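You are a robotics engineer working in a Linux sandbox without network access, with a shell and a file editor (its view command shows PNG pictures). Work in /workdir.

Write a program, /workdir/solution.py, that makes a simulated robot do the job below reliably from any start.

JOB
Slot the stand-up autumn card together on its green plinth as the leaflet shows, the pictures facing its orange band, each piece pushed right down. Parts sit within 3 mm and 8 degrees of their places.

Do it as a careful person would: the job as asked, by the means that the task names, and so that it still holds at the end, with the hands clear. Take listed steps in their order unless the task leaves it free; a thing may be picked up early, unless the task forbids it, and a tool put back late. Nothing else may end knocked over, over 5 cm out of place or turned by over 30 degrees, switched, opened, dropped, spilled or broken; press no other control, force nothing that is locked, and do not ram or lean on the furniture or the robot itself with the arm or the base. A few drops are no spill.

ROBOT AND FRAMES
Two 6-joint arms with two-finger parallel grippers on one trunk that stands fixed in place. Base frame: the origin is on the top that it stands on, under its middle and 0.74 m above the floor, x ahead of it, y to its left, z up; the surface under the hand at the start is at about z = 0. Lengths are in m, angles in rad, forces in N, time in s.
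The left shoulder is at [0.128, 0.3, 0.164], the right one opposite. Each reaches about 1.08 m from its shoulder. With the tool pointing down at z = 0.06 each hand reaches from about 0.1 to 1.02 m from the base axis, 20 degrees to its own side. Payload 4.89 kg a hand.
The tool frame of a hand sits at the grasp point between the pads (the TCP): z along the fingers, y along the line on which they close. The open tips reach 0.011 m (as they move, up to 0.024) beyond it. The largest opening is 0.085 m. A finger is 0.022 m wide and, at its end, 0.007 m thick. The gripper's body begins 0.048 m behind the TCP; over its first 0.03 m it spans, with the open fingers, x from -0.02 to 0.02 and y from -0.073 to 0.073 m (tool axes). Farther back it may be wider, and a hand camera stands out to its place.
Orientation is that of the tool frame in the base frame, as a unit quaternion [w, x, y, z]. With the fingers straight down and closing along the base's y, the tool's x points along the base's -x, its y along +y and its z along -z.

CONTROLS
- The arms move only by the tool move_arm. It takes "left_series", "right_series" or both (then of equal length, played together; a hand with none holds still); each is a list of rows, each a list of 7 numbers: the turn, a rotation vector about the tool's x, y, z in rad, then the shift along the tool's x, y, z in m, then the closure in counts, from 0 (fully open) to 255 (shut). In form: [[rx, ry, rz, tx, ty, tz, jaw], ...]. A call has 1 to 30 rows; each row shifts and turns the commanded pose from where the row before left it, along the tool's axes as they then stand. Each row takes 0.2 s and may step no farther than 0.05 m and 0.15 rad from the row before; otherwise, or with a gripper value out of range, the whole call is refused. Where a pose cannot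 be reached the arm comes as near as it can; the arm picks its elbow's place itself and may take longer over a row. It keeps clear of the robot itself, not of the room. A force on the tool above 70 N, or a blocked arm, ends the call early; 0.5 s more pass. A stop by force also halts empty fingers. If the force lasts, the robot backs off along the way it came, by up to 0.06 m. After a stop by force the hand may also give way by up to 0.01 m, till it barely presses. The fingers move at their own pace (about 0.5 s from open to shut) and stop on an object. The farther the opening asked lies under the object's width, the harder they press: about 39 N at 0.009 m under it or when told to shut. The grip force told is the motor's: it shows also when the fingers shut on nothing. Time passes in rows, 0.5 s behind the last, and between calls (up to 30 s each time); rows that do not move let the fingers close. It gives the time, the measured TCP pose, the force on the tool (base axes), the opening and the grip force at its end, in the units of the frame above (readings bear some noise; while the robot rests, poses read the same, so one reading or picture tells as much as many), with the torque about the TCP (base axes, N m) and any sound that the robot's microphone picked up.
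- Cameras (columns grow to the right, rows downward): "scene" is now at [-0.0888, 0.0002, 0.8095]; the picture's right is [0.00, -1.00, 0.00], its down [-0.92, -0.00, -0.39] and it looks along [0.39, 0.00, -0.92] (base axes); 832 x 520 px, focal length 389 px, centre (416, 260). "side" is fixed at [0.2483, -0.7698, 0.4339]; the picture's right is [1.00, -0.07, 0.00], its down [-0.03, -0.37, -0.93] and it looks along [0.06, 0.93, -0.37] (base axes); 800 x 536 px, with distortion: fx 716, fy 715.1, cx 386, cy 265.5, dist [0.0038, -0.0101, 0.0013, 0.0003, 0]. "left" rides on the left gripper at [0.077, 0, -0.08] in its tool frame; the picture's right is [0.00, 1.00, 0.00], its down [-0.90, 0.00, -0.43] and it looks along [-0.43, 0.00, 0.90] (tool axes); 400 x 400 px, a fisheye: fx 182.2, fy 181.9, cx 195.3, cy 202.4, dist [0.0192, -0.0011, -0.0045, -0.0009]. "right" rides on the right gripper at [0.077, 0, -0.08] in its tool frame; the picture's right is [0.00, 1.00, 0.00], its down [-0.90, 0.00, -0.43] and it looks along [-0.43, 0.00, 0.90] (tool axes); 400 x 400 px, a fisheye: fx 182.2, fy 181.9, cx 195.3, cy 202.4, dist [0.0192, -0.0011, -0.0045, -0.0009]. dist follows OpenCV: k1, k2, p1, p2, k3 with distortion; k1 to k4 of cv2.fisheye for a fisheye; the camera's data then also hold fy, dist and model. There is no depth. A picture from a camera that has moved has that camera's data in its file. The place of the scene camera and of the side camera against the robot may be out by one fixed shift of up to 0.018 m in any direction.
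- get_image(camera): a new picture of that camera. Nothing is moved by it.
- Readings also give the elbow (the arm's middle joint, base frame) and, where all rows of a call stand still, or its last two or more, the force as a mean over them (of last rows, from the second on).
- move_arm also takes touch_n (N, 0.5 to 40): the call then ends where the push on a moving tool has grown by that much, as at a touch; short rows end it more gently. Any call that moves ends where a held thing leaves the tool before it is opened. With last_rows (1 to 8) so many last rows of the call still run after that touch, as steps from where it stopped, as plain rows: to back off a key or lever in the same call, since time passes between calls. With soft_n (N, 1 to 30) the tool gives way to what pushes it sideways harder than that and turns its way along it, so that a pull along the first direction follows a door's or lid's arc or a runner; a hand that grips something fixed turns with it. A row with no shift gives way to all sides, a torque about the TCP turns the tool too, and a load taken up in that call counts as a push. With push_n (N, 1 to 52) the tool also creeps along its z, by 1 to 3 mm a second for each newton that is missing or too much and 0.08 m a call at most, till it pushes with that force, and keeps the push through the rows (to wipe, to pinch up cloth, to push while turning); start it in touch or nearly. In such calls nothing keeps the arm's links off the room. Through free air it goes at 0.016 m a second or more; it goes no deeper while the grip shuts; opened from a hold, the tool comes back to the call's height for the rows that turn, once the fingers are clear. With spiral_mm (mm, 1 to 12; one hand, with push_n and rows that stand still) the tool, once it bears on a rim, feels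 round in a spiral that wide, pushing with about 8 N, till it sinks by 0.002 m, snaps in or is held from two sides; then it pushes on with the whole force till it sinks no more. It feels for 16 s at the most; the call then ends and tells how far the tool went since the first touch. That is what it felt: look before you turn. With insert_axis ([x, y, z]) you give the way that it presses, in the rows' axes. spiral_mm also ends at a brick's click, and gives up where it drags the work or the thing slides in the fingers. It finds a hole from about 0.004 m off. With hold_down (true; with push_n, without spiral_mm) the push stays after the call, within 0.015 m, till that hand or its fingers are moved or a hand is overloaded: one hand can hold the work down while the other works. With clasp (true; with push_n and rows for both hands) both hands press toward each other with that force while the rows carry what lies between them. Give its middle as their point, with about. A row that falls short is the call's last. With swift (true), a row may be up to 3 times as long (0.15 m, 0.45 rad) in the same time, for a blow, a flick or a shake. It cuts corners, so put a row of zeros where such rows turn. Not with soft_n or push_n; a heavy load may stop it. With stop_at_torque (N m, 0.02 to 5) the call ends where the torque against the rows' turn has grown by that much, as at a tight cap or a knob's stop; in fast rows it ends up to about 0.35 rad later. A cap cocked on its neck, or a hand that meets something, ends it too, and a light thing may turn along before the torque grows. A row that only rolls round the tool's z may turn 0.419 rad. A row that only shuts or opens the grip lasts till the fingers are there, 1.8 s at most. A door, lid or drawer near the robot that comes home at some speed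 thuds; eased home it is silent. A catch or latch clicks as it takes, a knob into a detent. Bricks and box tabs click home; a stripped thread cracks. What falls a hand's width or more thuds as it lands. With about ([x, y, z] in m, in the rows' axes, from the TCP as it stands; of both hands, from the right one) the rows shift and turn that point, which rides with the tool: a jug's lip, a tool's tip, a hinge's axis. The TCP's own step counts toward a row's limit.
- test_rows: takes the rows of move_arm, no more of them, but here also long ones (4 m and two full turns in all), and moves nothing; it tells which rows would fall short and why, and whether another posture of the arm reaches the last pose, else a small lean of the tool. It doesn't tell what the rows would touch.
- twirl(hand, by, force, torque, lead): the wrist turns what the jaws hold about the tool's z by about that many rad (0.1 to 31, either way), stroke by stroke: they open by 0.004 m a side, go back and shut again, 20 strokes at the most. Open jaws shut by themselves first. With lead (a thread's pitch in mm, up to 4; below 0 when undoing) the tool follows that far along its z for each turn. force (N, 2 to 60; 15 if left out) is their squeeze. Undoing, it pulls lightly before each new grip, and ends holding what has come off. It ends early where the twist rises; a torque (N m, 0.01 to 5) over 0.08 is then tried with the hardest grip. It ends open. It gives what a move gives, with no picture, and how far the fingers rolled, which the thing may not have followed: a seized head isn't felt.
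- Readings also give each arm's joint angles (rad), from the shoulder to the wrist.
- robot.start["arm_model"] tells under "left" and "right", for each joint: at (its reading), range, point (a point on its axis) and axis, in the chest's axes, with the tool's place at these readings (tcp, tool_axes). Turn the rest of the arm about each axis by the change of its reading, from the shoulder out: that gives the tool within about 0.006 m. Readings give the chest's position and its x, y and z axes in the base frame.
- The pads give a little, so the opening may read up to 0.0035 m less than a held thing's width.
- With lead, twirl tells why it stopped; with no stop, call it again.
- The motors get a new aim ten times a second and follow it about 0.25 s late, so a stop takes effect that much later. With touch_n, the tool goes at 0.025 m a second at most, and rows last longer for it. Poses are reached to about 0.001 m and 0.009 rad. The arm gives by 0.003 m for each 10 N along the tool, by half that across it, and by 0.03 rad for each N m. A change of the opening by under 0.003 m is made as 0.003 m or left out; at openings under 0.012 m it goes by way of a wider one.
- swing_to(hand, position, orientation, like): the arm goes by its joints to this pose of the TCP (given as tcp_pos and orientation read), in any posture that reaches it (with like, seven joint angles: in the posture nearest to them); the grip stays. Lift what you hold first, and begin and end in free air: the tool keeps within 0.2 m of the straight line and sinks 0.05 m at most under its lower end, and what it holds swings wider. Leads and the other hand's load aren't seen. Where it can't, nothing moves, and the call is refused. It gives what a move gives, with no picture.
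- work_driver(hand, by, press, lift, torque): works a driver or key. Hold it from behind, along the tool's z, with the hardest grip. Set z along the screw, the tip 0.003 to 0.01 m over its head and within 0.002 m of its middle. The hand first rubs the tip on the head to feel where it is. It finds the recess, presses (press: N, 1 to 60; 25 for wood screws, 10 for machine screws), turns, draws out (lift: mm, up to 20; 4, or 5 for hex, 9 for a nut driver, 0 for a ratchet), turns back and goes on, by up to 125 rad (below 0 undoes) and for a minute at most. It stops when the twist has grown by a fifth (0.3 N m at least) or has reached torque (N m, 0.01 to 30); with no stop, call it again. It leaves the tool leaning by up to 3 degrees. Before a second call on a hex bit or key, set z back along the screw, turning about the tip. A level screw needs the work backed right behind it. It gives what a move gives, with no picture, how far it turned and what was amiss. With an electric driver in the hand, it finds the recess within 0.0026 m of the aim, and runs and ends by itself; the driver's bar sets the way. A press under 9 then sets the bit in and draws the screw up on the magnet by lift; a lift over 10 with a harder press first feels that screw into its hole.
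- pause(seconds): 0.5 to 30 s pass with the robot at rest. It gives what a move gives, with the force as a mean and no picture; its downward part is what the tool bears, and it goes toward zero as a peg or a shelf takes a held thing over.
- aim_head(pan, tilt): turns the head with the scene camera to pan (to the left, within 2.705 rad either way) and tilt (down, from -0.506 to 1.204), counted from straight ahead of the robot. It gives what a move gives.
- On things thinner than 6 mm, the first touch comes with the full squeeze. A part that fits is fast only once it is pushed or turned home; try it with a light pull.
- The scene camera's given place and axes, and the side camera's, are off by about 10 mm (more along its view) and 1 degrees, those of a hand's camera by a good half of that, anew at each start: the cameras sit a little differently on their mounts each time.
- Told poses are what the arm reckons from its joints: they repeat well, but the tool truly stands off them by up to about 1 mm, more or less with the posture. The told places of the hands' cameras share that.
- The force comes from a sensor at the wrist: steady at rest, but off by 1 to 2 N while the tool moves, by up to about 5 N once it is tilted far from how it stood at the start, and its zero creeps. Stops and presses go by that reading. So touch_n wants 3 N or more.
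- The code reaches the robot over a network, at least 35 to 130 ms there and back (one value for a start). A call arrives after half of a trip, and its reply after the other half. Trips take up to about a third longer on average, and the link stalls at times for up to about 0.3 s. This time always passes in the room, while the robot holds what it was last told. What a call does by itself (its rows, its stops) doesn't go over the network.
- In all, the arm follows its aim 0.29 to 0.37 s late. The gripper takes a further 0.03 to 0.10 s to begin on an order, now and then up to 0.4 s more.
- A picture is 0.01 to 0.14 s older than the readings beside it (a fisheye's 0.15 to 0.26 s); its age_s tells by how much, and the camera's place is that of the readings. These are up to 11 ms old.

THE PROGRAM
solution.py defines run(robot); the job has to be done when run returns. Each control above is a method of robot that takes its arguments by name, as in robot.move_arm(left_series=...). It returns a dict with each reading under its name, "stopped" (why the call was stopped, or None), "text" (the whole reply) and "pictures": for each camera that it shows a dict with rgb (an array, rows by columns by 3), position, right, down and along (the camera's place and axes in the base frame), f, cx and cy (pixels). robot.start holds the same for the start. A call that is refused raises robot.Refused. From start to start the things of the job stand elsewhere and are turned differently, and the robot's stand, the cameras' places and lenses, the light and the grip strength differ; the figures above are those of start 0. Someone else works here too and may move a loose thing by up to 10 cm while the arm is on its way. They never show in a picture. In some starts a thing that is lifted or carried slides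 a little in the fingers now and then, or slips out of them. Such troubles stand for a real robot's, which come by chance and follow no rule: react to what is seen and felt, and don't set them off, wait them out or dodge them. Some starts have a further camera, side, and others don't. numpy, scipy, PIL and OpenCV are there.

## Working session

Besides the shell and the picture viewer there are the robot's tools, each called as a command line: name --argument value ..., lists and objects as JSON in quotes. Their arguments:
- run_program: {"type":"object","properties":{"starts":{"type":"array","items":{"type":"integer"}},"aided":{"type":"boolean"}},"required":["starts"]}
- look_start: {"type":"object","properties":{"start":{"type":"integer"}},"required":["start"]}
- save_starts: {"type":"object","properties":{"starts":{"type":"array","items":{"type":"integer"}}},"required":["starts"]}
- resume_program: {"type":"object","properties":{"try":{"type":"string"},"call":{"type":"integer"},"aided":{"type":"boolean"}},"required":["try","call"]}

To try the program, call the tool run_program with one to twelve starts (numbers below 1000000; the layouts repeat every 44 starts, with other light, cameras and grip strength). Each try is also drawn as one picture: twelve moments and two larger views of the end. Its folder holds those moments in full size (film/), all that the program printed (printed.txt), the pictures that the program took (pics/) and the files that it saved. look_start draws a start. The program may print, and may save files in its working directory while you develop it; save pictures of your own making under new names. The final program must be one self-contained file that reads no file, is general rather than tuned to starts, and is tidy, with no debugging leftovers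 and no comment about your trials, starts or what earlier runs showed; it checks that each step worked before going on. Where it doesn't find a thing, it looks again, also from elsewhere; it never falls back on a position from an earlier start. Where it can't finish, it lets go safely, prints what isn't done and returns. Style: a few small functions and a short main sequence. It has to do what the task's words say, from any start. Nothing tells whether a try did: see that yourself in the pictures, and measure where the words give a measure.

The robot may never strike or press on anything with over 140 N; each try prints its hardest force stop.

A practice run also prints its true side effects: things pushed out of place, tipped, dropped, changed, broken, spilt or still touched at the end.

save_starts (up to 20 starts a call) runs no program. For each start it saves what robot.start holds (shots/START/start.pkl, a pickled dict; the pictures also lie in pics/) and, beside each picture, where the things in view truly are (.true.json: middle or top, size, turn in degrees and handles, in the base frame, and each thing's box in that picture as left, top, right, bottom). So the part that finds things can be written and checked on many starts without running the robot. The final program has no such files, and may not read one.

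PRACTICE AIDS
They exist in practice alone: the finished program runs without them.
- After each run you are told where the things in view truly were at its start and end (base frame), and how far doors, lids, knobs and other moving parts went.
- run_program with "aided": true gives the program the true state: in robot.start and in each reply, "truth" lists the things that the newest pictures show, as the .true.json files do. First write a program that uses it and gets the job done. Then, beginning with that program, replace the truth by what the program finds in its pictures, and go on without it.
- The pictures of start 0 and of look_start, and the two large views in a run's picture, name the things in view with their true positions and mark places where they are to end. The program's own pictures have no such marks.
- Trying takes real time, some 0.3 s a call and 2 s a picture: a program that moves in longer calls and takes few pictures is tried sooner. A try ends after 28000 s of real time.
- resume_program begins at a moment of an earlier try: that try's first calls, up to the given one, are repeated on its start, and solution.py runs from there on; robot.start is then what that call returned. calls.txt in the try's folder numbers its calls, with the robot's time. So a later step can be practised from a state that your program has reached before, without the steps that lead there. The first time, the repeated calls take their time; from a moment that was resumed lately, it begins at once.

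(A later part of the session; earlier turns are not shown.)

```bash
cd /workdir/work; cat src/a_geo.py src/b_kit.py src/c_kin.py src/d_arm.py
```

```text
"""Slots the stand-up autumn card together on its plinth, in the order of the leaflet."""
import copy
import functools
import itertools
import operator

import cv2
import numpy as np
from scipy.ndimage import gaussian_filter, gaussian_filter1d
from scipy.optimize import differential_evolution, least_squares
from scipy.spatial.distance import cdist
from scipy.spatial.transform import Rotation

X, Y, Z = np.eye(3)
NOTHING = np.empty((0, 4))
FIRST = operator.itemgetter(0)


class Trouble(Exception):
    """A step did not work."""


# ---------------------------------------------------------------- poses (4 x 4 matrices)

def frame(at=(0, 0, 0), turn=(0, 0, 0)):
    pose = np.eye(4)
    pose[:3, :3] = Rotation.from_rotvec(turn).as_matrix()
    pose[:3, 3] = at
    return pose


def frames(at, turns):
    poses = np.tile(np.eye(4), (len(at), 1, 1))
    poses[:, :3, :3], poses[:, :3, 3] = turns.as_matrix(), at
    return poses


def axes_frame(at, x, z):
    pose = np.eye(4)
    pose[:3] = np.stack([x, np.cross(z, x), z, at], 1)
    return pose


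def moved(pose, shift):
    return frame(shift) @ pose


def apply(pose, points):
    """The points carried along by a pose, or by each of a stack of poses."""
    return points @ np.swapaxes(pose[..., :3, :3], -1, -2) + (pose[:3, 3] if pose.ndim == 2 else pose[:, None, :3, 3])


def between(a, b):
    """Turn and shift that lead from pose a to pose b, in the axes of a."""
    step = np.linalg.inv(a) @ b
    return Rotation.from_matrix(step[:3, :3]).as_rotvec(), step[:3, 3]


def distance(a, b):
    """How far apart two poses are, a turn counted at 0.1 m from its axis."""
    turn, shift = between(a, b)
    return np.hypot(np.linalg.norm(shift), 0.1 * np.linalg.norm(turn))


def line_to(a, b, stride=0.04):
    turn, shift = between(a, b)
    count = int(max(np.linalg.norm(shift) / stride, np.linalg.norm(turn) / 0.14)) + 1
    return [a @ frame(shift * t, turn * t) for t in np.arange(1, count + 1) / count]


def dot(a, b):
    return np.einsum("...i,...i", a, b)


def norm(v):
    return np.sqrt(dot(v, v))


def unit(v):
    return v / (norm(v)[..., None] + 1e-12)


def few(rows, count):
    return rows[::max(1, len(rows) // count)]


def pointing_down(at, yaw=0.0, pitch=0.0):
    return frame(at, yaw * Z) @ frame(turn=(np.pi + pitch) * Y)



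# ---------------------------------------------------------------- the kit
# Boards and pieces have x to the right, y to the back and z up, seen from their front.

THICK, SEAT, SLOT_DEPTH, GRID = 0.003, 0.004, 0.01, 0.005


def outline(right, left=None):
    """A closed outline (m) from its right and left side, each given from below as x, z, x, z ... (mm)."""
    right, left = (np.reshape(side, (-1, 2)) / 1000 for side in (right, left or right))
    return np.vstack([right, left[::-1] * [-1, 1]])


FOOT = [9, 0, 11, 3, 11, 10, 14, 10, 14, 17.7]
OUTLINES = {
    "acorn": outline(FOOT + [7.7, 17.7, 11.2, 23.7, 12.6, 31, 11.7, 38, 6, 43, 2.5, 44.5, 0.5, 48],
                     FOOT + [10.8, 17.7, 12.6, 23.7, 12.8, 31, 10.7, 37.5, 5, 43.5, 2, 45]),
    "pumpkin": outline(FOOT + [19, 21.5, 22.3, 27.5, 22.9, 33, 21, 39.5, 16.5, 44, 10, 46, 4, 46, 4, 52.5]),
    "toadstool": outline(FOOT + [6.5, 17.7, 6.5, 30.2, 19.6, 30.2, 19.4, 34, 17.3, 41, 13, 47, 7, 50.8, 2, 52]),
    "birch": outline(FOOT + [4, 17.7, 4, 29, 17.4, 31.7, 23.5, 36.6, 24.7, 41.2, 21, 43, 24, 47, 24, 52, 20, 54, 22, 61,
                             22, 64.3, 17, 64.3, 17, 69.6, 14.2, 73.6, 12.7, 79.5, 10.5, 82, 3.7, 77.5],
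                     FOOT + [4, 17.7, 4, 28, 7.7, 28.7, 14, 35.6, 21, 46.3, 24.7, 58, 23, 61.3, 15.2, 59, 15.6, 72,
                             13.7, 73.4, 9, 71.5, 7, 78.5]),
    "maple": outline(FOOT + [4, 17.7, 4, 29.7, 8.2, 28.8, 17, 30.7, 21, 34, 20.6, 38.2, 24.8, 41.3, 28.3, 51.3, 21, 56.4,
                             21, 62.5, 18, 66.4, 16, 76, 14, 77.3, 1, 75],
                     FOOT + [4, 17.7, 4, 32, 6, 34.4, 13, 34.5, 20.7, 37.4, 24.8, 43.6, 25.2, 48.6, 28.3, 58, 22.3, 59.6,
                             20.7, 67.4, 17, 69.3, 12, 74.7, 3.3, 70]),
    "beech": outline(FOOT + [4, 17.7, 4, 35.8, 11, 41.3, 16.3, 49, 17.8, 58, 16, 68.4, 11.2, 75.5, 4, 84],
                     FOOT + [4, 17.7, 4, 28.5, 6, 28.5, 13.4, 41, 17.3, 52, 17.8, 59, 16, 67.4, 11.4, 74]),
    "backdrop": outline([48, 0, 50, 3, 50, 10, 95, 10, 95, 95, 83.7, 95, 81.7, 92, 81.7, 60, 78.3, 60, 78.3, 92, 76.3, 95]),
    "tree": outline([0, 50.6, 1.7, 50.6, 1.7, 3, 3.7, 0, 25, 0, 25, 90, 6, 110, -3, 116],
                    [1.7, 50.6, 1.7, 3, 3.7, 0, 36, 0, 36, 116, 27.7, 116, 25.7, 113, 25.7, 102, 22.3, 102, 22.3, 113,
                     20.3, 116]),
    "banner": outline([76.3, 0, 78.3, 3, 78.3, 12, 81.7, 12, 81.7, 3, 83.7, 0, 98, 0, 93, 15, 98, 30]),
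}

# Colours as the mean of log(red / green) and log(green / blue), and their spread. Only the trees' backs are printed.
PLAIN = (0.08, 0.13, 0.02)
TINTS = {"acorn": (0.27, 0.47, 0.22), "pumpkin": (0.48, 0.66, 0.27), "toadstool": (0.52, 0.17, 0.38),
         "birch": (0.18, 0.9, 0.38), "maple": (0.68, 0.2, 0.36), "beech": (-0.15, 0.58, 0.19),
         "backdrop": (0.26, 0.42, 0.04), "tree": (0.06, 0.52, 0.34), "banner": (0.15, 0.13, 0.12)}

# The leaflet's steps: piece, its place on the plinth, its turn there, and the height at which its foot meets its slot.
STEPS = [("acorn", (-0.072, -0.047, SEAT), 0, 0.014), ("acorn", (0.072, -0.047, SEAT), 0, 0.014),
         ("pumpkin", (-0.026, -0.047, SEAT), 0, 0.014), ("toadstool", (0.026, -0.047, SEAT), 0, 0.014),
         ("birch", (-0.055, -0.01, SEAT), 0, 0.014), ("maple", (0, -0.01, SEAT), 0, 0.014),
         ("beech", (0.055, -0.01, SEAT), 0, 0.014), ("backdrop", (0, 0.043, SEAT), 0, 0.014),
         ("tree", (-0.08, 0.043, 0.014), np.pi / 2, 0.099), ("tree", (0.08, 0.043, 0.014), np.pi / 2, 0.099),
         ("banner", (0, 0.019, 0.104), 0, 0.13)]


class Board:
    """The plinth or a holder: a flat block with slots (x, y, length) along its x."""

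    def __init__(self, name, size, top, slots):
        self.name, self.size, self.top, self.slots = name, np.array(size), top, slots
        self.pose, self.searched, self.facing = None, name == "plinth", 0.0
        self.corners = np.array([(x * size[0] / 2, y * size[1] / 2, 0) for x in (-1, 1) for y in (-1, 1)])


class Piece:
    """A cut-out; its origin is at its foot. It stands on a board, at a place in that board's frame."""

    def __init__(self, name, goal, turn, entry):
        self.name, self.goal, self.entry = name, frame(goal, turn * Z), entry
        self.outline = OUTLINES[name]
        self.height = self.outline[:, 1].max()
        self.board = self.place = self.lost = None
        low, high = self.outline.min(0) + 0.004, self.outline.max(0) - 0.004
        xs, zs = (np.linspace(a, b, int((b - a) / 0.012) + 2) for a, b in zip(low, high))
        self.balls = np.array([(x, 0, z, 0.005) for x in xs for z in zs if self.inside(x, z) > -0.003])
        self.face = np.array([(x, 0, z) for x in np.arange(-0.1, 0.1, GRID) for z in np.arange(0, 0.12, GRID)
                              if self.inside(x, z) > 0.0025])
        self.centre = self.face.mean(0)
        self.tints = TINTS[name], TINTS[name] if name == "tree" else PLAIN
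        sides = zip(self.outline, np.roll(self.outline, -1, 0) - self.outline)
        self.rim = np.array([(x, 0, z, *unit(np.insert(side, 1, 0))) for corner, side in sides
                             for count in [round(np.linalg.norm(side) / 0.003)] for k in range(count)
                             for x, z in [corner + side * (k + 0.5) / count]])

    def inside(self, x, z):
        """How far the point lies within the outline."""
        return cv2.pointPolygonTest(self.outline.astype(np.float32) * 1000, (x * 1000, z * 1000), True) / 1000

    @property
    def pose(self):
        return self.board.pose @ self.place

    @property
    def fitted(self):
        return self.place is self.goal

    def leave(self):
        """Notes that the piece is no longer at its place."""
        self.lost, self.board, self.place = self.pose, None, None


def make_boards():
    slots = [(0, 0.043, 0.1006)] + [(x, y, 0.0226) for _, (x, y, _), _, _ in STEPS[:7]]
    return [Board("plinth", (0.21, 0.14), 0.014, slots),
            Board("small holder", (0.156, 0.184), 0.015, [(0, y, 0.146) for y in (-0.07, 0, 0.07)]),
            Board("large holder", (0.23, 0.224), 0.015, [(0, y, 0.22) for y in (-0.09, -0.03, 0.03, 0.09)])]

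# ---------------------------------------------------------------- the robot's body

SHOULDER = np.array([0.06, -0.42, 0.164])
UPPER, FORE, OFFSET, WRIST, HAND = 0.425, 0.392, 0.134, 0.1, 0.242
JOINT_LOW = np.array([-2.9, -1.6, 0.25, -1.1, 0.3, -3.02])
JOINT_HIGH = np.array([2.9, 1.9, 2.82, 4.7, 2.85, 3.02])
MIRROR = {"left": np.array([1, -1, 1]), "right": np.array([1, 1, 1])}
TIP = 0.024
LENS = axes_frame([0.077, 0, -0.08], Y, np.array([-0.4305, 0, 0.9026]))


def joints_for(side, pose):
    """Joint angles that reach the pose with the elbow up, or None."""
    x, z, at = (pose[:3, i] * MIRROR[side] for i in (0, 2, 3))
    wrist = at - HAND * z - SHOULDER
    radius = np.hypot(*wrist[:2])
    if radius <= OFFSET:
        return None
    pan = np.arctan2(wrist[1], wrist[0]) - np.arcsin(OFFSET / radius)
    out, across = np.array([[np.cos(pan), np.sin(pan), 0], [-np.sin(pan), np.cos(pan), 0]])
    link = unit(np.cross(z, across))
    u, v = (wrist - WRIST * link) @ out, (wrist - WRIST * link)[2]
    bend = (u * u + v * v - UPPER ** 2 - FORE ** 2) / (2 * UPPER * FORE)
    if abs(bend) > 1:
        return None
    elbow = np.arccos(bend)
    lift = np.arctan2(u, v) - np.arctan2(FORE * np.sin(elbow), UPPER + FORE * bend)
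    return np.array([pan, lift, elbow, lift + elbow + np.arctan2(link[2], link @ out),
                     np.arccos(z @ across), np.arctan2(np.cross(x, link) @ z, -link @ x)])


def rod(a, b, radius, count):
    """A rod as a row of balls (x, y, z, radius)."""
    return np.c_[np.linspace(a, b, count), np.full(count, radius)]


def arm_balls():
    """Balls round shoulder, upper arm, elbow, forearm and wrist, as weights of the arm's six directions."""
    up, across, upper, fore, link, ahead = np.eye(6)
    elbow = UPPER * upper
    first = elbow + FORE * fore
    second = first + OFFSET * across
    third = second + WRIST * link
    return np.vstack([rod(-0.13 * up, 0.02 * up, 0.065, 4), rod(0.05 * across, 0.155 * across, 0.062, 4),
                      rod(0.138 * across + 0.05 * upper, elbow + 0.138 * across, 0.052, 10),
                      rod(elbow + 0.02 * across, elbow + 0.15 * across, 0.06, 4),
                      rod(elbow + 0.06 * fore, first, 0.042, 9), rod(first - 0.015 * across, second, 0.042, 5),
                      rod(second - 0.01 * link, third, 0.042, 4),
                      rod(third - 0.02 * ahead, third + 0.12 * ahead, 0.042, 5)])


ARM_BALLS, ROOT, FOREARM_END = arm_balls(), 18, 31


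def posture(side, q):
    """The tool's pose and the balls round the arm at these joint angles."""
    out, across = np.array([[np.cos(q[0]), np.sin(q[0]), 0], [-np.sin(q[0]), np.cos(q[0]), 0]])
    upper, fore, link, normal = (np.sin(a) * out + np.cos(a) * Z for a in
                                 (q[1], q[1] + q[2], q[1] + q[2] - q[3] + np.pi / 2, q[1] + q[2] - q[3] + np.pi))
    z = np.cos(q[4]) * across + np.sin(q[4]) * normal
    x = -np.cos(q[5]) * link - np.sin(q[5]) * (np.cos(q[4]) * normal - np.sin(q[4]) * across)
    at = SHOULDER + UPPER * upper + FORE * fore + OFFSET * across + WRIST * link + HAND * z
    centres = SHOULDER + ARM_BALLS[:, :6] @ [Z, across, upper, fore, link, z]
    return axes_frame(*(v * MIRROR[side] for v in (at, x, z))), np.c_[centres * MIRROR[side], ARM_BALLS[:, 6]]


def tip_reach(opening):
    """How far the fingertips stand beyond the tool point at this opening."""
    return TIP - 0.013 * (opening / 0.085) ** 2.5


@functools.cache
def hand_balls(opening):
    """Balls round the gripper and its camera, in the tool frame."""
    half, tip = opening / 2, tip_reach(opening)
    finger = [(x, half + y, tip - z, r) for x in (-0.006, 0.006)
              for y, z, r in ((0.003, 0.005, 0.005), (0.005, 0.016, 0.007), (0.008, 0.03, 0.009))]
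    finger += [(0, half + 0.013, tip - 0.046, 0.016), (0, 0.032 + half * 0.55, tip - 0.063, 0.016),
               (0, 0.04 + half * 0.3, -0.065, 0.02)]
    body = [(0, 0, -0.09, 0.042), (0.05, 0, -0.11, 0.02), (0.082, 0, -0.092, 0.025)]
    return np.vstack([finger, np.array(finger) * [1, -1, 1, 1], body])


def carry_balls(pose, balls):
    return np.c_[apply(pose, balls[:, :3]), balls[:, 3]]


def gap(a, b):
    return (cdist(a[:, :3], b[:, :3]) - a[:, 3:] - b[:, 3]).min() if len(a) and len(b) else np.inf


MAST = np.vstack([rod([0, 0, 0], [0, 0, 0.05], 0.05, 2), rod([-0.1, 0, 0.1], [0.055, 0, 0.1], 0.028, 7),
                  rod([-0.01, 0, 0.12], [-0.15, 0, 0.74], 0.022, 24),
                  rod([-0.11, -0.05, 0.81], [-0.11, 0.05, 0.81], 0.06, 3)])



# ---------------------------------------------------------------- moving

WIDE, AJAR, SHUT = 0.085, 0.024, 0.0


class Arm:
    """One arm with its last readings, its camera's mount, the piece it holds and its pose on that piece."""

    def __init__(self, robot, side):
        self.robot, self.side, self.reading = robot, side, robot.start
        self.opening, self.piece, self.hold = WIDE, None, None
        self.mount, self.calibrated = np.eye(4), False

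    def read(self, key):
        return np.array(self.reading[f"{self.side}_{key}"])

    @property
    def pose(self):
        return frame(self.read("tcp_pos"), Rotation.from_quat(self.read("orientation")[[1, 2, 3, 0]]).as_rotvec())

    @property
    def load(self):
        return carry_balls(np.linalg.inv(self.hold), self.piece.balls) if self.piece else NOTHING

    def stance(self, pose):
        return Stance(self.side, pose, self.opening, self.load)

    def rows(self, poses):
        jaw = int(round(255 * (1 - self.opening / WIDE)))
        return [[*map(float, np.concatenate(step)), jaw] for step in map(between, [self.pose] + poses, poses)]

    def play(self, poses, **how):
        """Runs through the poses. Returns why the arm stopped early, or None."""
        rows = self.rows(poses)
        for first in range(0, len(rows), 30):
            self.reading = self.robot.move_arm(**{f"{self.side}_series": rows[first:first + 30]}, **how)
            if self.reading["stopped"]:
                return self.reading["stopped"]
        return None

    def follow(self, *legs):
        """Runs through each list of poses, which have to be free, and halts after it."""
        for poses in legs:
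            if len(poses) > 1 or distance(self.pose, poses[0]) > 0.0005:
                stopped = self.play(poses)
                if stopped or distance(self.pose, poses[-1]) > 0.008:
                    raise Trouble(f"the {self.side} arm did not arrive: {stopped or 'out of reach'}")

    def go(self, pose, stride=0.04):
        self.follow(line_to(self.pose, pose, stride))

    def feel(self, pose, force=4, stride=0.002):
        """Goes toward the pose till it touches something. Returns whether it did."""
        return self.play(line_to(self.pose, pose, stride), touch_n=force) is not None

    def grip(self, opening):
        self.opening = opening
        self.play([self.pose] * 2)


class Bench:
    """The robot and what it knows of the kit."""

    def __init__(self, robot):
        self.arms = {side: Arm(robot, side) for side in MIRROR}
        self.boards = make_boards()
        self.table = Board("table", (0, 0), 0, [])
        self.table.pose = np.eye(4)
        self.pieces = [Piece(*step) for step in STEPS]

    @property
    def plinth(self):
        return self.boards[0]

    @property
    def holders(self):
        return self.boards[1:]

    @property
    def missing(self):
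        held = [arm.piece for arm in self.arms.values()]
        return [piece for piece in self.pieces if piece.board is None and piece not in held]

    @property
    def far_side(self):
        """The leaflet stands no nearer than this."""
        return max([0.37] + [board.pose[0] @ [*corner, 1] for board in self.boards if board.pose is not None
                             for corner in board.corners]) + 0.01

    def other(self, arm):
        return next(other for other in self.arms.values() if other is not arm)

    def ground(self, points):
        """The height of the table or the board under each point."""
        heights = np.zeros(points.shape[:-1])
        for board in self.boards:
            x, y, _ = np.moveaxis(np.abs(apply(np.linalg.inv(board.pose), points)), -1, 0)
            heights[(x < board.size[0] / 2) & (y < board.size[1] / 2)] = board.top
        return heights

    def clearance(self, balls):
        """How far the balls keep from the table and the boards."""
        rooms = [balls[:, 2]] + [norm(np.maximum(np.abs(apply(np.linalg.inv(board.pose), balls[:, :3]))
                                                 - [*board.size / 2, board.top], 0)) for board in self.boards]
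        return np.min(rooms - balls[:, 3])

    def standing(self, but=None):
        """Balls round the standing pieces. The far half of a holder counts as full until it has been searched."""
        balls = [carry_balls(piece.pose, piece.balls) for piece in self.pieces if piece.board and piece is not but]
        for holder in self.holders:
            if holder.pose is not None and not holder.searched:
                tops = apply(holder.pose, [(t * length, y, 0.115) for _, y, length in holder.slots
                                           for t in np.linspace(-0.4, 0.4, 12)])
                balls += [(*top, 0.005) for top in tops if top[0] > holder.pose[0, 3]]
        return np.vstack([NOTHING] + balls)


class Stance:
    """An arm with its tool at a pose: the joint angles, and balls round arm, hand and load."""

    def __init__(self, side, pose, opening=AJAR, *load):
        self.q, self.balls = joints_for(side, pose), NOTHING
        if self.q is not None:
            self.balls = np.vstack([posture(side, self.q)[1],
                                    carry_balls(pose, np.vstack([hand_balls(opening), *load]))])

    def leeway(self, bench, things):
        """Spare room to the joints' ends, the robot, the things, the boards and the leaflet behind them."""
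        if self.q is None:
            return -1.0
        x, _, z, radius = self.balls[FOREARM_END:].T
        behind = np.maximum((bench.far_side - x) * 0.89 + z * 0.45, np.minimum(z - 0.28, 0.63 - x))
        return min(0.3 * np.minimum(self.q - JOINT_LOW, JOINT_HIGH - self.q).min(),
                   gap(self.balls[FOREARM_END:], self.balls[:ROOT]) - 0.036, gap(self.balls, MAST) - 0.01,
                   gap(self.balls, things) - 0.004, (z - radius).min() - 0.016, (behind - radius).min())


def resting_pose(side, bearing):
    at = np.array([SHOULDER[0] + 0.33 * np.cos(bearing), SHOULDER[1] + 0.33 * np.sin(bearing), 0.38])
    return pointing_down(at * MIRROR[side], bearing * MIRROR[side][1] + np.pi / 2)


BEARINGS = (0.2, -0.3, 0.6, -0.9, -1.5, -2.1)
RESTING = {side: [Stance(side, resting_pose(side, bearing), WIDE) for bearing in BEARINGS] for side in MIRROR}


def sweep_room(arm, stances, things):
    """Spare room of the shoulder, which swings low over the table, on its way to these stances."""
    pans = [joints_for(arm.side, arm.pose)[0]] + [stance.q[0] for stance in stances]
    balls = [(*(SHOULDER + reach * np.array([-np.sin(pan), np.cos(pan), 0])) * MIRROR[arm.side], 0.062)
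             for pan in np.arange(min(pans), max(pans) + 0.04, 0.08) for reach in (0.12, 0.155)]
    return gap(np.array(balls), things) - 0.004


def best_rest(bench, arm, stances, things):
    """Where the other arm is out of the way of these stances: the spare room and its pose."""
    other, balls = bench.other(arm), np.vstack([stance.balls for stance in stances])
    rests = sorted(zip(RESTING[other.side], BEARINGS),
                   key=lambda rest: distance(other.pose, resting_pose(other.side, rest[1])) > 0.02)
    best = (-np.inf, None)
    for stance, bearing in rests:
        room = min(gap(balls, stance.balls) - 0.05, sweep_room(other, [stance], things), 0.005)
        if room > best[0]:
            best = (room, resting_pose(other.side, bearing))
        if room == 0.005:
            break
    return best


def room_for(bench, arm, stances, things):
    """The least spare room at these stances, up to 5 mm."""
    room = min(stance.leeway(bench, things) for stance in stances)
    if room < -0.03:
        return room
    return min(room, sweep_room(arm, stances, things), best_rest(bench, arm, stances, things)[0])


def is_free(bench, arm, pose):
    return room_for(bench, arm, [arm.stance(pose)], bench.standing()) > 0.002


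def swing(side, a, b):
    """Poses from a to b with all joints turning evenly."""
    qa, qb = joints_for(side, a), joints_for(side, b)
    for count in itertools.count(max(1, int(np.abs(qb - qa).max() / 0.14))):
        poses = [posture(side, q)[0] for q in np.linspace(qa, qb, count + 1)]
        if all(len(line_to(p, q, 0.045)) == 1 for p, q in zip(poses, poses[1:])):
            return poses[1:]


def routes(arm, goal):
    """Ways to the goal as lists of legs: up, across and down, at growing heights and by way of a resting pose."""
    for via, height in itertools.product((None, BEARINGS[0]), (0, 0.2, 0.26, 0.32, 0.38)):
        a, b = (moved(p, max(0, height - p[2, 3]) * Z) for p in (arm.pose, goal))
        if all(joints_for(arm.side, p) is not None for p in (a, b)):
            stops = [a, b] if via is None else [a, resting_pose(arm.side, via), b]
            across = [p for pair in zip(stops, stops[1:]) for p in swing(arm.side, *pair)]
            yield line_to(arm.pose, a), across, line_to(b, goal)


def clear_way(bench, arm, goal, room_left):
    """The legs of the lowest clear way to the goal; room_left(stances) tells how much room the other arm leaves."""
    things = bench.standing()

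    def room(legs, margins):
        stances = [(arm.stance(pose), margin) for leg, margin in zip(legs, margins) for pose in leg]
        return min(room_left([stance for stance, _ in stances]),
                   *(min(stance.leeway(bench, things), gap(stance.balls[FOREARM_END:], things) - margin)
                     for stance, margin in stances))

    needed = min(room([[arm.pose, goal]], [0]), 0.002) - 0.002
    best, most = None, -np.inf
    for legs in routes(arm, goal):
        spare = room(legs, (0, 0.015, 0))
        if spare > most:
            best, most = legs, spare
        if spare >= needed:
            break
    if most < max(needed - 0.012, -0.1):
        raise Trouble(f"there is no clear way for the {arm.side} arm")
    return best


def go_round(bench, arm, goal):
    """Takes the arm to the goal while the other one stays where it is."""
    other = bench.other(arm)
    rival = other.stance(other.pose).balls
    arm.follow(*clear_way(bench, arm, goal, lambda stances: min(gap(s.balls, rival) for s in stances) - 0.05))


def travel(bench, arm, goal, *then):
    """Takes the arm to the goal, once the other one rests clear of the way and of the poses that follow."""
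    other, things, later = bench.other(arm), bench.standing(), [arm.stance(pose) for pose in then]
    legs = clear_way(bench, arm, goal, lambda stances: best_rest(bench, arm, stances + later, things)[0])
    rest = best_rest(bench, arm, [arm.stance(pose) for leg in legs for pose in leg] + later, things)[1]
    if distance(other.pose, rest) > 0.02:
        go_round(bench, other, rest)
    arm.follow(*legs)


def view_pose(at, yaw):
    """The pose of a hand that points down and has its camera at this point."""
    return pointing_down(at, yaw) @ frame(-LENS[:3, 3])
```

```bash
cd /workdir/work; cat src/e_see.py src/f_find.py
```

```text
# ---------------------------------------------------------------- seeing

class View:
    """A picture from a hand's camera, with the pose that the tool had."""

    def __init__(self, arm, picture):
        self.arm, self.lens, self.tool = arm, picture, frame(arm.read("tcp_pos"))
        self.tool[:3, :3] = np.stack([picture[key] for key in ("right", "down", "along")], 1) @ LENS[:3, :3].T
        self.hand = carry_balls(self.tool, np.vstack([hand_balls(arm.opening), arm.load]))
        self.hand = self.hand[np.linalg.norm(self.hand[:, :3] - self.pose[:3, 3], axis=1) > 0.05]
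        self.shade = np.log(picture["rgb"].astype(np.float32) + 25)
        self.slopes = [cv2.Sobel(self.shade, -1, *order, scale=1 / 8) for order in ((1, 0), (0, 1))]

    @property
    def pose(self):
        return self.tool @ LENS @ self.arm.mount

    def pixels(self, points):
        pose, lens = self.pose, self.lens
        local = (points - pose[:3, 3]) @ pose[:3, :3]
        aside = norm(local[..., :2]) + 1e-12
        angle = np.arctan2(aside, local[..., 2])
        scale = angle / aside * np.polyval([*lens["dist"][::-1], 1], angle ** 2)
        return local[..., :2] * scale[..., None] * [lens["f"], lens["fy"]] + [lens["cx"], lens["cy"]]

    def sample(self, pixels, image=None):
        pixels = pixels.astype(np.float32)
        return cv2.remap(self.shade if image is None else image, pixels, None, cv2.INTER_CUBIC,
                         borderMode=cv2.BORDER_REPLICATE)

    def depths(self, things):
        """For each pixel, how far off the nearest ball of the hand and the things is; 0 outside the lens's circle."""
        height, width = self.shade.shape[:2]
        depths = cv2.circle(np.zeros((height, width), np.float32), (width // 2, height // 2), int(0.48 * height), 9, -1)
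        balls = np.vstack([self.hand, things])
        away, pixels = norm(balls[:, :3] - self.pose[:3, 3]), self.pixels(balls[:, :3])
        for k in np.argsort(-away):
            radius = (balls[k, 3] + 0.002) / away[k] * self.lens["f"]
            cv2.circle(depths, np.round(pixels[k]).astype(int), round(radius), float(away[k]), -1)
        return depths

    def sees(self, points, depths):
        """Which of these rows of points are in the picture with nothing before them."""
        nearest = cv2.remap(depths, self.pixels(points).astype(np.float32), None, cv2.INTER_NEAREST)
        return norm(points - self.pose[:3, 3]) < nearest - 0.002


class Sight:
    """A view of the bench as it stands, but for one piece. Poses that are matched in it count from its base."""

    def __init__(self, bench, view, but=None, base=np.eye(4)):
        self.view, self.base, self.ground, self.depths = view, base, bench.ground, view.depths(bench.standing(but))

    def shows(self, points, margin=0):
        return self.view.sees(points, self.depths) & (points[..., 2] > self.ground(points) + margin)


def look(arm):
    arm.reading = arm.robot.pause(seconds=0.5)
    return View(arm, arm.robot.get_image(camera=arm.side)["pictures"][arm.side])


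EDGE, FALL, DARK, LIGHT = range(4)


def board_marks(board, eye):
    """Rows of point, direction and kind along a board's slots and rims, for a camera at eye in its frame."""
    marks = []
    for x, y, length in board.slots:
        marks += [(x + t, y, board.top, *X, DARK) for t in np.linspace(-1, 1, int(length / 0.006) + 1) * (length / 2 - 0.004)]
        marks += [(x + end * length / 2, y, board.top, *-end * Y, FALL) for end in (-1, 1)] * 2
    for out, along in ((X, Y), (Y, -X), (-X, -Y), (-Y, X)):
        reach, half = np.abs([out[:2], along[:2]]) @ board.size / 2
        marks += [(*(out * reach + along * t + board.top * Z), *along, FALL if eye @ out > reach + 0.03 else EDGE)
                  for t in np.arange(0.005 - half, half, 0.007)]
    return np.array(marks)


def mark_pixels(view, pose, marks):
    """Where the marks fall in the picture, and the direction across each."""
    pixels = view.pixels(apply(pose, marks[:, :3]))
    along = unit(view.pixels(apply(pose, marks[:, :3] + 0.001 * marks[:, 3:6])) - pixels)
    return pixels, np.stack([-along[:, 1], along[:, 0]], 1)


def trace(view, pose, marks, reach):
    """Searches across each mark, reach pixels far. Returns the pixels found, the directions and their contrast."""
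    pixels, across = mark_pixels(view, pose, marks)
    steps = np.arange(-reach - 5, reach + 5.1, 0.25)
    slope = gaussian_filter1d(view.sample(pixels[:, None] + steps[:, None] * across[:, None]), 2, axis=1, order=1) * 4
    rise, index = slope.mean(2), np.arange(len(steps))
    half = 0.0017 * view.lens["f"] / np.linalg.norm(apply(pose, marks[:, :3]) - view.pose[:3, 3], axis=1)
    half = np.round(4 * np.clip(half, 1, 4)).astype(int)[:, None]
    before, after = (np.take_along_axis(rise, np.clip(index + side * half, 0, len(steps) - 1), 1) for side in (-1, 1))
    band = (after - before) / 2 - 0.2 * np.abs(after + before)
    scores = np.choose(marks[:, 6:].astype(int), [np.linalg.norm(slope, axis=2) / np.sqrt(3), -rise, band, -band])
    best = np.where(np.abs(steps) <= reach, scores, -1).argmax(1)
    low, top, high = (scores[np.arange(len(marks)), best + k] for k in (-1, 0, 1))
    offset = steps[best] + 0.25 * np.clip((high - low) / np.maximum(2 * (2 * top - low - high), 1e-6), -0.5, 0.5)
    return pixels + offset[:, None] * across, across, np.where(top >= np.maximum(low, high), top, 0)


def fit(sights, pose_of, start, spread, reaches):
    """Adjusts values, expected within a spread, till the marks of each (view, marks) lie on what the view shows.

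    pose_of(values, view) places the marks. Returns the values and the share of marks that were met in each view."""
    values, spread = np.array(start, float), np.array(spread)
    for reach in reaches:
        found = [trace(view, pose_of(values, view), marks, reach) for view, marks in sights]

        def misses(values):
            return [np.where(contrast > 0.025, np.sum(
                (view.pixels(apply(pose_of(values, view), marks[:, :3])) - pixels) * across, 1), 9)
                for (view, marks), (pixels, across, contrast) in zip(sights, found)]

        values = least_squares(lambda v: np.concatenate([*misses(v), 0.3 * (v - start) / spread]), values,
                               loss="cauchy", f_scale=reach / 5, x_scale=spread, max_nfev=12).x
    return values, [np.mean(np.abs(miss) < 0.6) for miss in misses(values)]


def on_table(values, view=None):
    return frame((values[0], values[1], 0), values[2] * Z)


def table_values(pose):
    return pose[0, 3], pose[1, 3], np.arctan2(pose[1, 0], pose[0, 0])


def board_sight(view, board, pose, things):
    marks = board_marks(board, apply(np.linalg.inv(pose), view.pose[:3, 3]))
    return view, marks[view.sees(apply(pose, marks[None, :, :3]), view.depths(things))[0]]


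def fit_board(view, board, pose, things, reaches=(4, 2, 1.5)):
    """The board's pose near a guess, and the share of its marks that the picture bears out."""
    sight = board_sight(view, board, pose, things)
    if len(sight[1]) < 30:
        return pose, 0.0
    values, (share,) = fit([sight], on_table, table_values(pose), (0.02, 0.02, 0.2), reaches)
    return on_table(values), share


def fit_mount(views, board, pose, things, reaches):
    """Like fit_board, with the camera's error on its mount unknown too. Returns pose, error and shares."""
    def seeming(values, view):
        return view.pose @ np.linalg.inv(view.pose @ frame(values[3:6], values[6:])) @ on_table(values)

    sights = [board_sight(view, board, pose, things) for view in views]
    if min(len(marks) for _, marks in sights) < 30:
        return pose, np.eye(4), [0.0]
    values, shares = fit(sights, seeming, [*table_values(pose), *np.zeros(6)], [0.03, 0.03, 0.3] + [0.006] * 3 + [0.012] * 3,
                         reaches)
    return on_table(values), frame(values[3:6], values[6:]), shares


CELL, CELLS = 0.002, 340


def from_above(view, height, cell=CELL):
    """The picture laid out on a level plane under the camera, and which of its cells are in view."""
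    side = (np.arange(CELLS) - CELLS // 2) * cell
    points = np.dstack([*np.meshgrid(side + view.pose[0, 3], side + view.pose[1, 3]), np.full((CELLS, CELLS), height)])
    return view.sample(view.pixels(points)), view.sees(points, view.depths(NOTHING))


def likeness(board, maps, flip):
    """For each cell, how well the board matches if it lies there along the rows."""
    def part(name, x, y, width, height):
        mean = cv2.blur(maps[name], (max(1, round(width / CELL)), max(1, round(height / CELL))))
        return np.roll(mean, (-round(flip * y / CELL), -round(flip * x / CELL)), (0, 1))

    width, depth = board.size
    slots = [part("line", x, y, length, 0) for x, y, length in board.slots]
    rims = [part("row", 0, side * depth / 2, width, 0) + part("column", side * width / 2, 0, 0, depth) for side in (-1, 1)]
    colour = part("green" if board.name == "plinth" else "wood", 0, 0, width, depth)
    return (np.mean(slots, 0) + np.sum(rims, 0) / 4 + colour) / 3


def spot_boards(view, boards):
    """Where in the picture each board matches best: a list of (likeness, pose)."""
    flat, valid = from_above(view, 0.015)
    red, green, blue = cv2.split(flat)
    layers = np.dstack([flat, valid * ((green > red) & (green > blue + 0.12)),
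                        valid * ((red > green + 0.12) & (green > blue + 0.05)), valid]).astype(np.float32)
    best = [(0.0, None)] * len(boards)
    for yaw in np.radians(np.arange(0, 180, 2)):
        turn = cv2.getRotationMatrix2D((CELLS // 2, CELLS // 2), np.degrees(yaw), 1)
        shade, (green, wood, valid) = cv2.warpAffine(flat, turn, (CELLS, CELLS), borderMode=cv2.BORDER_REPLICATE), \
            cv2.split(cv2.warpAffine(layers[..., 3:], turn, (CELLS, CELLS)))
        maps = {"green": green, "wood": wood}
        for name, axis, along in (("row", 0, (7, 1)), ("column", 1, (1, 7))):
            smooth = cv2.blur(shade, along)
            step = functools.reduce(np.maximum, cv2.split(np.abs(np.roll(smooth, 1, axis) - np.roll(smooth, -1, axis))))
            maps[name] = cv2.dilate(np.minimum(step / 0.3, 1) * valid, np.ones(along) [:3, :3])
        grey = cv2.blur(shade[..., 1], (5, 1))
        dip = np.minimum(np.roll(grey, 2, 0), np.roll(grey, -2, 0)) - grey
        maps["line"] = cv2.dilate(np.clip(dip / 0.25, 0, 1) * valid, np.ones((3, 1)))
        for k, board in enumerate(boards):
            for flip in (1, -1) if board.name == "plinth" else (1,):
                _, score, _, cell = cv2.minMaxLoc(likeness(board, maps, flip))
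                if score > best[k][0]:
                    pose = on_table((*view.pose[:2, 3], yaw)) @ frame((*(np.array(cell) - CELLS // 2) * CELL, 0))
                    best[k] = (score, pose @ frame(turn=(flip < 0) * np.pi * Z))
    return best


def rim_match(sight, rim, poses):
    """For each pose of a piece, how much of its silhouette and white cut edge shows."""
    view, poses, outward = sight.view, sight.base @ poses, np.cross(Y, rim[:, 3:])
    turn, eye = np.swapaxes(poses[:, :3, :3], 1, 2), apply(np.linalg.inv(poses), view.pose[None, :3, 3])
    points, level = apply(poses, rim[:, :3]), np.abs(poses[:, 2:3, 1])
    pixels = view.pixels(points)
    along, thick = (view.pixels(points + way @ turn) - pixels for way in (0.003 * rim[:, 3:], THICK / 2 * Y[None]))
    length = np.minimum(norm(along), 1.5) * sight.shows(points, THICK * (1 - 2 * level))
    along, cut_seen = unit(along), dot(eye - rim[:, :3], outward) > 0
    across = along[..., ::-1] * [-1, 1]
    silhouette = pixels + thick * np.sign(eye[..., 1:2]) * np.where(cut_seen, -1, 1)[..., None]
    slopes = np.stack([view.sample(silhouette, slope) for slope in view.slopes], -1)
    steep, slanted = (norm(dot(slopes, way[..., None, :])) for way in (across, along))
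    aside = across * (np.abs(dot(thick, across))[..., None] + 1.4)
    left, middle, right = (view.sample(pixels + side * aside)[..., 2] for side in (-1, 0, 1))
    lit = cut_seen & ((outward @ turn)[..., 2] > 0.3) & (level < 0.5)
    contrast = np.where(lit, middle - np.maximum(left, right), steep - 0.7 * slanted)
    return dot(length, np.tanh(np.maximum(contrast, 0) / 0.1) - 0.3)


def face_match(sight, piece, poses):
    """For each pose of the piece, how well the colour of its face agrees."""
    view, poses = sight.view, sight.base @ poses
    points = apply(poses, few(piece.face, 60))
    seen, eye = sight.shows(points, -0.001), view.pose[:3, 3] - points.mean(1)
    tints, weights = -np.diff(view.sample(view.pixels(points))), seen / (seen.sum(1)[:, None] + 1e-9)
    tint = np.sum(tints * weights[..., None], 1)
    spread = np.sqrt(dot(norm(tints - tint[:, None]) ** 2, weights))
    slant = dot(unit(eye), poses[:, :3, 1])
    due = np.where(slant[:, None] < 0, *piece.tints)
    wrong = np.hypot(norm(tint - due[:, :2]), 0.15 * np.log((spread + 0.04) / (due[:, 2] + 0.04)))
    area = seen.mean(1) * len(piece.face) * np.maximum(np.abs(slant) - 0.15, 0)
    return np.sqrt(area) * GRID * view.lens["f"] / norm(eye) * (0.6 - np.minimum(wrong * 3, 1.2))


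def match(sights, piece, poses):
    """How well the piece matches at each of these poses."""
    return np.mean([rim_match(sight, piece.rim, poses) + face_match(sight, piece, poses) for sight in sights], 0)


# ---------------------------------------------------------------- finding the kit

SLANTS = (-0.54, -0.21, 0.21, 0.54)
SURVEY = (("right", -0.2), ("right", 0.0), ("left", 0.25), ("left", 0.55), ("left", 0.75), ("right", -0.45))


def visit(bench, arm, pose, *then):
    travel(bench, arm, pose, *then)
    return look(arm)


def first_free(bench, arm, poses):
    return next((pose for pose in poses if is_free(bench, arm, pose)), None)


def overlap(a, pose_a, b, pose_b, margin=-0.03):
    """Whether two boards at these poses, each larger by the margin, would share ground."""
    boxes = [(tuple(pose[:2, 3]), tuple(board.size + margin), np.degrees(table_values(pose)[2]))
             for board, pose in ((a, pose_a), (b, pose_b))]
    return cv2.rotatedRectangleIntersection(*boxes)[0] != cv2.INTERSECT_NONE


def sightings(view, boards):
    """Where the view shows each board, as (merit, board, pose). A holder stays turned the way it was."""
    for board, (score, pose) in zip(boards, spot_boards(view, boards)):
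        if view.arm.calibrated:
            pose, share = refit(view, board, pose, NOTHING)
        else:
            pose, _, (share,) = fit_mount([view], board, pose, NOTHING, (4, 2, 1.5))
        if board.name != "plinth" and board.pose is not None and board.pose[:3, 0] @ pose[:3, 0] < 0:
            pose = pose @ frame(turn=np.pi * Z)
        yield score * share, board, pose


def find_boards(bench):
    """Looks over the table from above till the plinth and both holders are found."""
    seen = []
    for count, (side, y) in enumerate(SURVEY, 1):
        arm = bench.arms[side]
        pose = first_free(bench, arm, [view_pose([x, y, z], 0) for x in (0.25, 0.32) for z in (0.34, 0.39)])
        if pose is not None:
            seen += sightings(visit(bench, arm, pose), bench.boards)
        found = {}
        for merit, board, pose in sorted(seen, key=lambda sighting: -sighting[0]):
            if merit > 0.3 and board not in found and not any(overlap(board, pose, *other) for other in found.items()):
                found[board] = pose
        for board, pose in found.items():
            board.pose = pose
        if count >= 3 and len(found) == len(bench.boards):
            return
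    raise Trouble("the plinth and its two holders were not all found")


def calibrate(bench, arm, board):
    """Finds how the camera sits on the hand, from views of a board with the hand turned, if it is in reach."""
    poses = [view_pose(board.pose[:3, 3] + 0.23 * Z, yaw) for yaw in np.arange(12) * np.pi / 6]
    poses = sorted((pose for pose in poses if is_free(bench, arm, pose)), key=lambda pose: joints_for(arm.side, pose)[5])
    if arm.calibrated or len(poses) < 4:
        return
    shifts = np.array([[0, 0, 0], [0, 0.07, 0], [0.05, 0, -0.03], [0, -0.07, 0], [0, 0, 0]])
    poses = [first_free(bench, arm, [poses[round(k)] @ frame(shift * way) for way in (1, [1, -1, 1], 0)])
             for k, shift in zip(np.linspace(0, len(poses) - 1, 5), shifts)]
    views = [visit(bench, arm, pose, *poses) for pose in poses]
    pose, error, shares = fit_mount(views, board, board.pose, bench.standing(), (16, 10, 6, 3, 1.5, 1.5))
    note("  calibrated", arm.side, board.name, np.array(shares) * 100)
    if min(shares) < (0.7 if board is bench.plinth else 0.6):
        raise Trouble(f"the {arm.side} camera's views of the {board.name} do not agree")
    board.pose, arm.mount, arm.calibrated = pose, arm.mount @ error, True


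def views_round(bench, centre, slants, heights=(0.24, 0.28)):
    """Views of a point on the table from before, above and behind it, each from the lowest height that is free."""
    views, (x, y, yaw) = [], table_values(centre)
    arms = sorted((arm for arm in bench.arms.values() if arm.calibrated), key=lambda arm: y * MIRROR[arm.side][1])
    for slant in slants:
        poses = [view_pose(apply(on_table((x, y, yaw)), np.array([0, slant * z, z])), yaw + k * np.pi / 4)
                 for z in heights for k in (0, 4, 1, 3, 5, 7, 2, 6)]
        for arm in arms:
            pose = first_free(bench, arm, poses)
            if pose is not None:
                views.append(visit(bench, arm, pose))
                break
    if not views:
        raise Trouble("no hand can look at that spot")
    return views


def refit(view, board, pose, things):
    """Like fit_board, also from guesses along the board's slots."""
    best = fit_board(view, board, pose, things)
    for shift in (0, 0.015, -0.015, 0.03, -0.03):
        if best[1] < 0.8:
            best = max(best, fit_board(view, board, pose @ frame(shift * X), things, (12, 6, 3, 1.5)), key=lambda fit: fit[1])
    return best


def board_in(bench, view, board):
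    """Updates the board's pose from the view and returns it."""
    if board is not bench.table:
        pose, share = refit(view, board, board.pose, bench.standing())
        if share < (0.55 if board.searched else 0.4):
            raise Trouble(f"the {board.name} is not where it was")
        board.pose = pose
    return board.pose


def groove_places(board, piece, turn, step=0.002, margin=0.0):
    """The places, a step apart, at which the piece can stand in the board's slots, turned this way."""
    foot = piece.outline[piece.outline[:, 1] < 0.009, 0] * np.cos(turn)
    low, high = foot.min() - margin, foot.max() + margin
    return np.array([frame((x + shift, y, board.top - SLOT_DEPTH), turn * Z) for x, y, length in board.slots
                     for shift in np.arange(-length / 2 - low, length / 2 - high + 0.001, step)]).reshape(-1, 4, 4)


def locate(bench, piece, views, reach=0.006):
    """How far from its place the views (view, pose of its board) show the piece: shift along its foot, and lean."""
    steps = list(itertools.product(np.arange(-reach, reach + 1e-4, 0.0005), np.linspace(-0.07, 0.07, 15)))
    places = np.array([piece.place @ frame(x * X, lean * X) for x, lean in steps])
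    rim = piece.rim[piece.rim[:, 2] > piece.height - 0.001] if piece.name == "banner" else piece.rim
    scores = np.mean([rim_match(Sight(bench, view, piece, base), rim, places) for view, base in views], 0)
    return np.average(steps, 0, np.exp(2 * (scores - scores.max())))


def sort_out(bench, views):
    """Gives each missing piece the best free place in the grooves, from the views of each holder."""
    lost, finds = bench.missing, []
    for holder in views:
        sights, facings = [Sight(bench, view, None, base) for view, base in views[holder]], []
        for turn in (holder.facing,) if holder.searched else (0, np.pi):
            places = {piece: groove_places(holder, piece, turn) for piece in lost}
            scores = {piece: match(sights, piece, places[piece]) for piece in lost if len(places[piece])}
            facings.append((sum(score.max() for score in scores.values()), turn, places, scores))
        _, holder.facing, places, scores = max(facings, key=FIRST)
        finds += [(score, piece, holder, place) for piece in scores for score, place in zip(scores[piece], places[piece])]
    for holder in views:
        holder.searched = True
    for score, piece, holder, place in sorted(finds, key=lambda find: -find[0]):
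        if piece.board is None and score > 5 and gap(carry_balls(holder.pose @ place, piece.balls), bench.standing()) > 0:
            piece.board, piece.place = holder, place
    for piece in lost:
        if piece.board:
            piece.place = piece.place @ frame(locate(bench, piece, views[piece.board])[0] * X)


def search_holders(bench):
    """Finds the missing pieces that stand in the holders."""
    views = {}
    for holder in bench.holders:
        views[holder] = [(view, board_in(bench, view, holder)) for view in views_round(bench, holder.pose, SLANTS)]
    sort_out(bench, views)
    for piece in bench.missing:
        piece.lost = bench.plinth.pose


def check_card(bench):
    """Counts a piece as lost unless it is seen standing right down at its place."""
    pieces = [piece for piece in bench.pieces if piece.fitted]
    if pieces:
        views = views_round(bench, bench.plinth.pose, (-0.6, -0.3, 0.1, 0.45), (0.26, 0.3))
        views = [(view, board_in(bench, view, bench.plinth)) for view in views]
        for piece in pieces:
            sights = [Sight(bench, view, piece, base) for view, base in views]
            scores = [match(sights, piece, np.array([piece.goal @ frame((0, y, up), lean * X) for y in (-0.001, 0, 0.001)
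                                                     for lean in np.linspace(-0.07, 0.07, 9)])).max() for up in (0, 0.005, 0.01)]
            note("  check", piece.name, np.array(scores))
```

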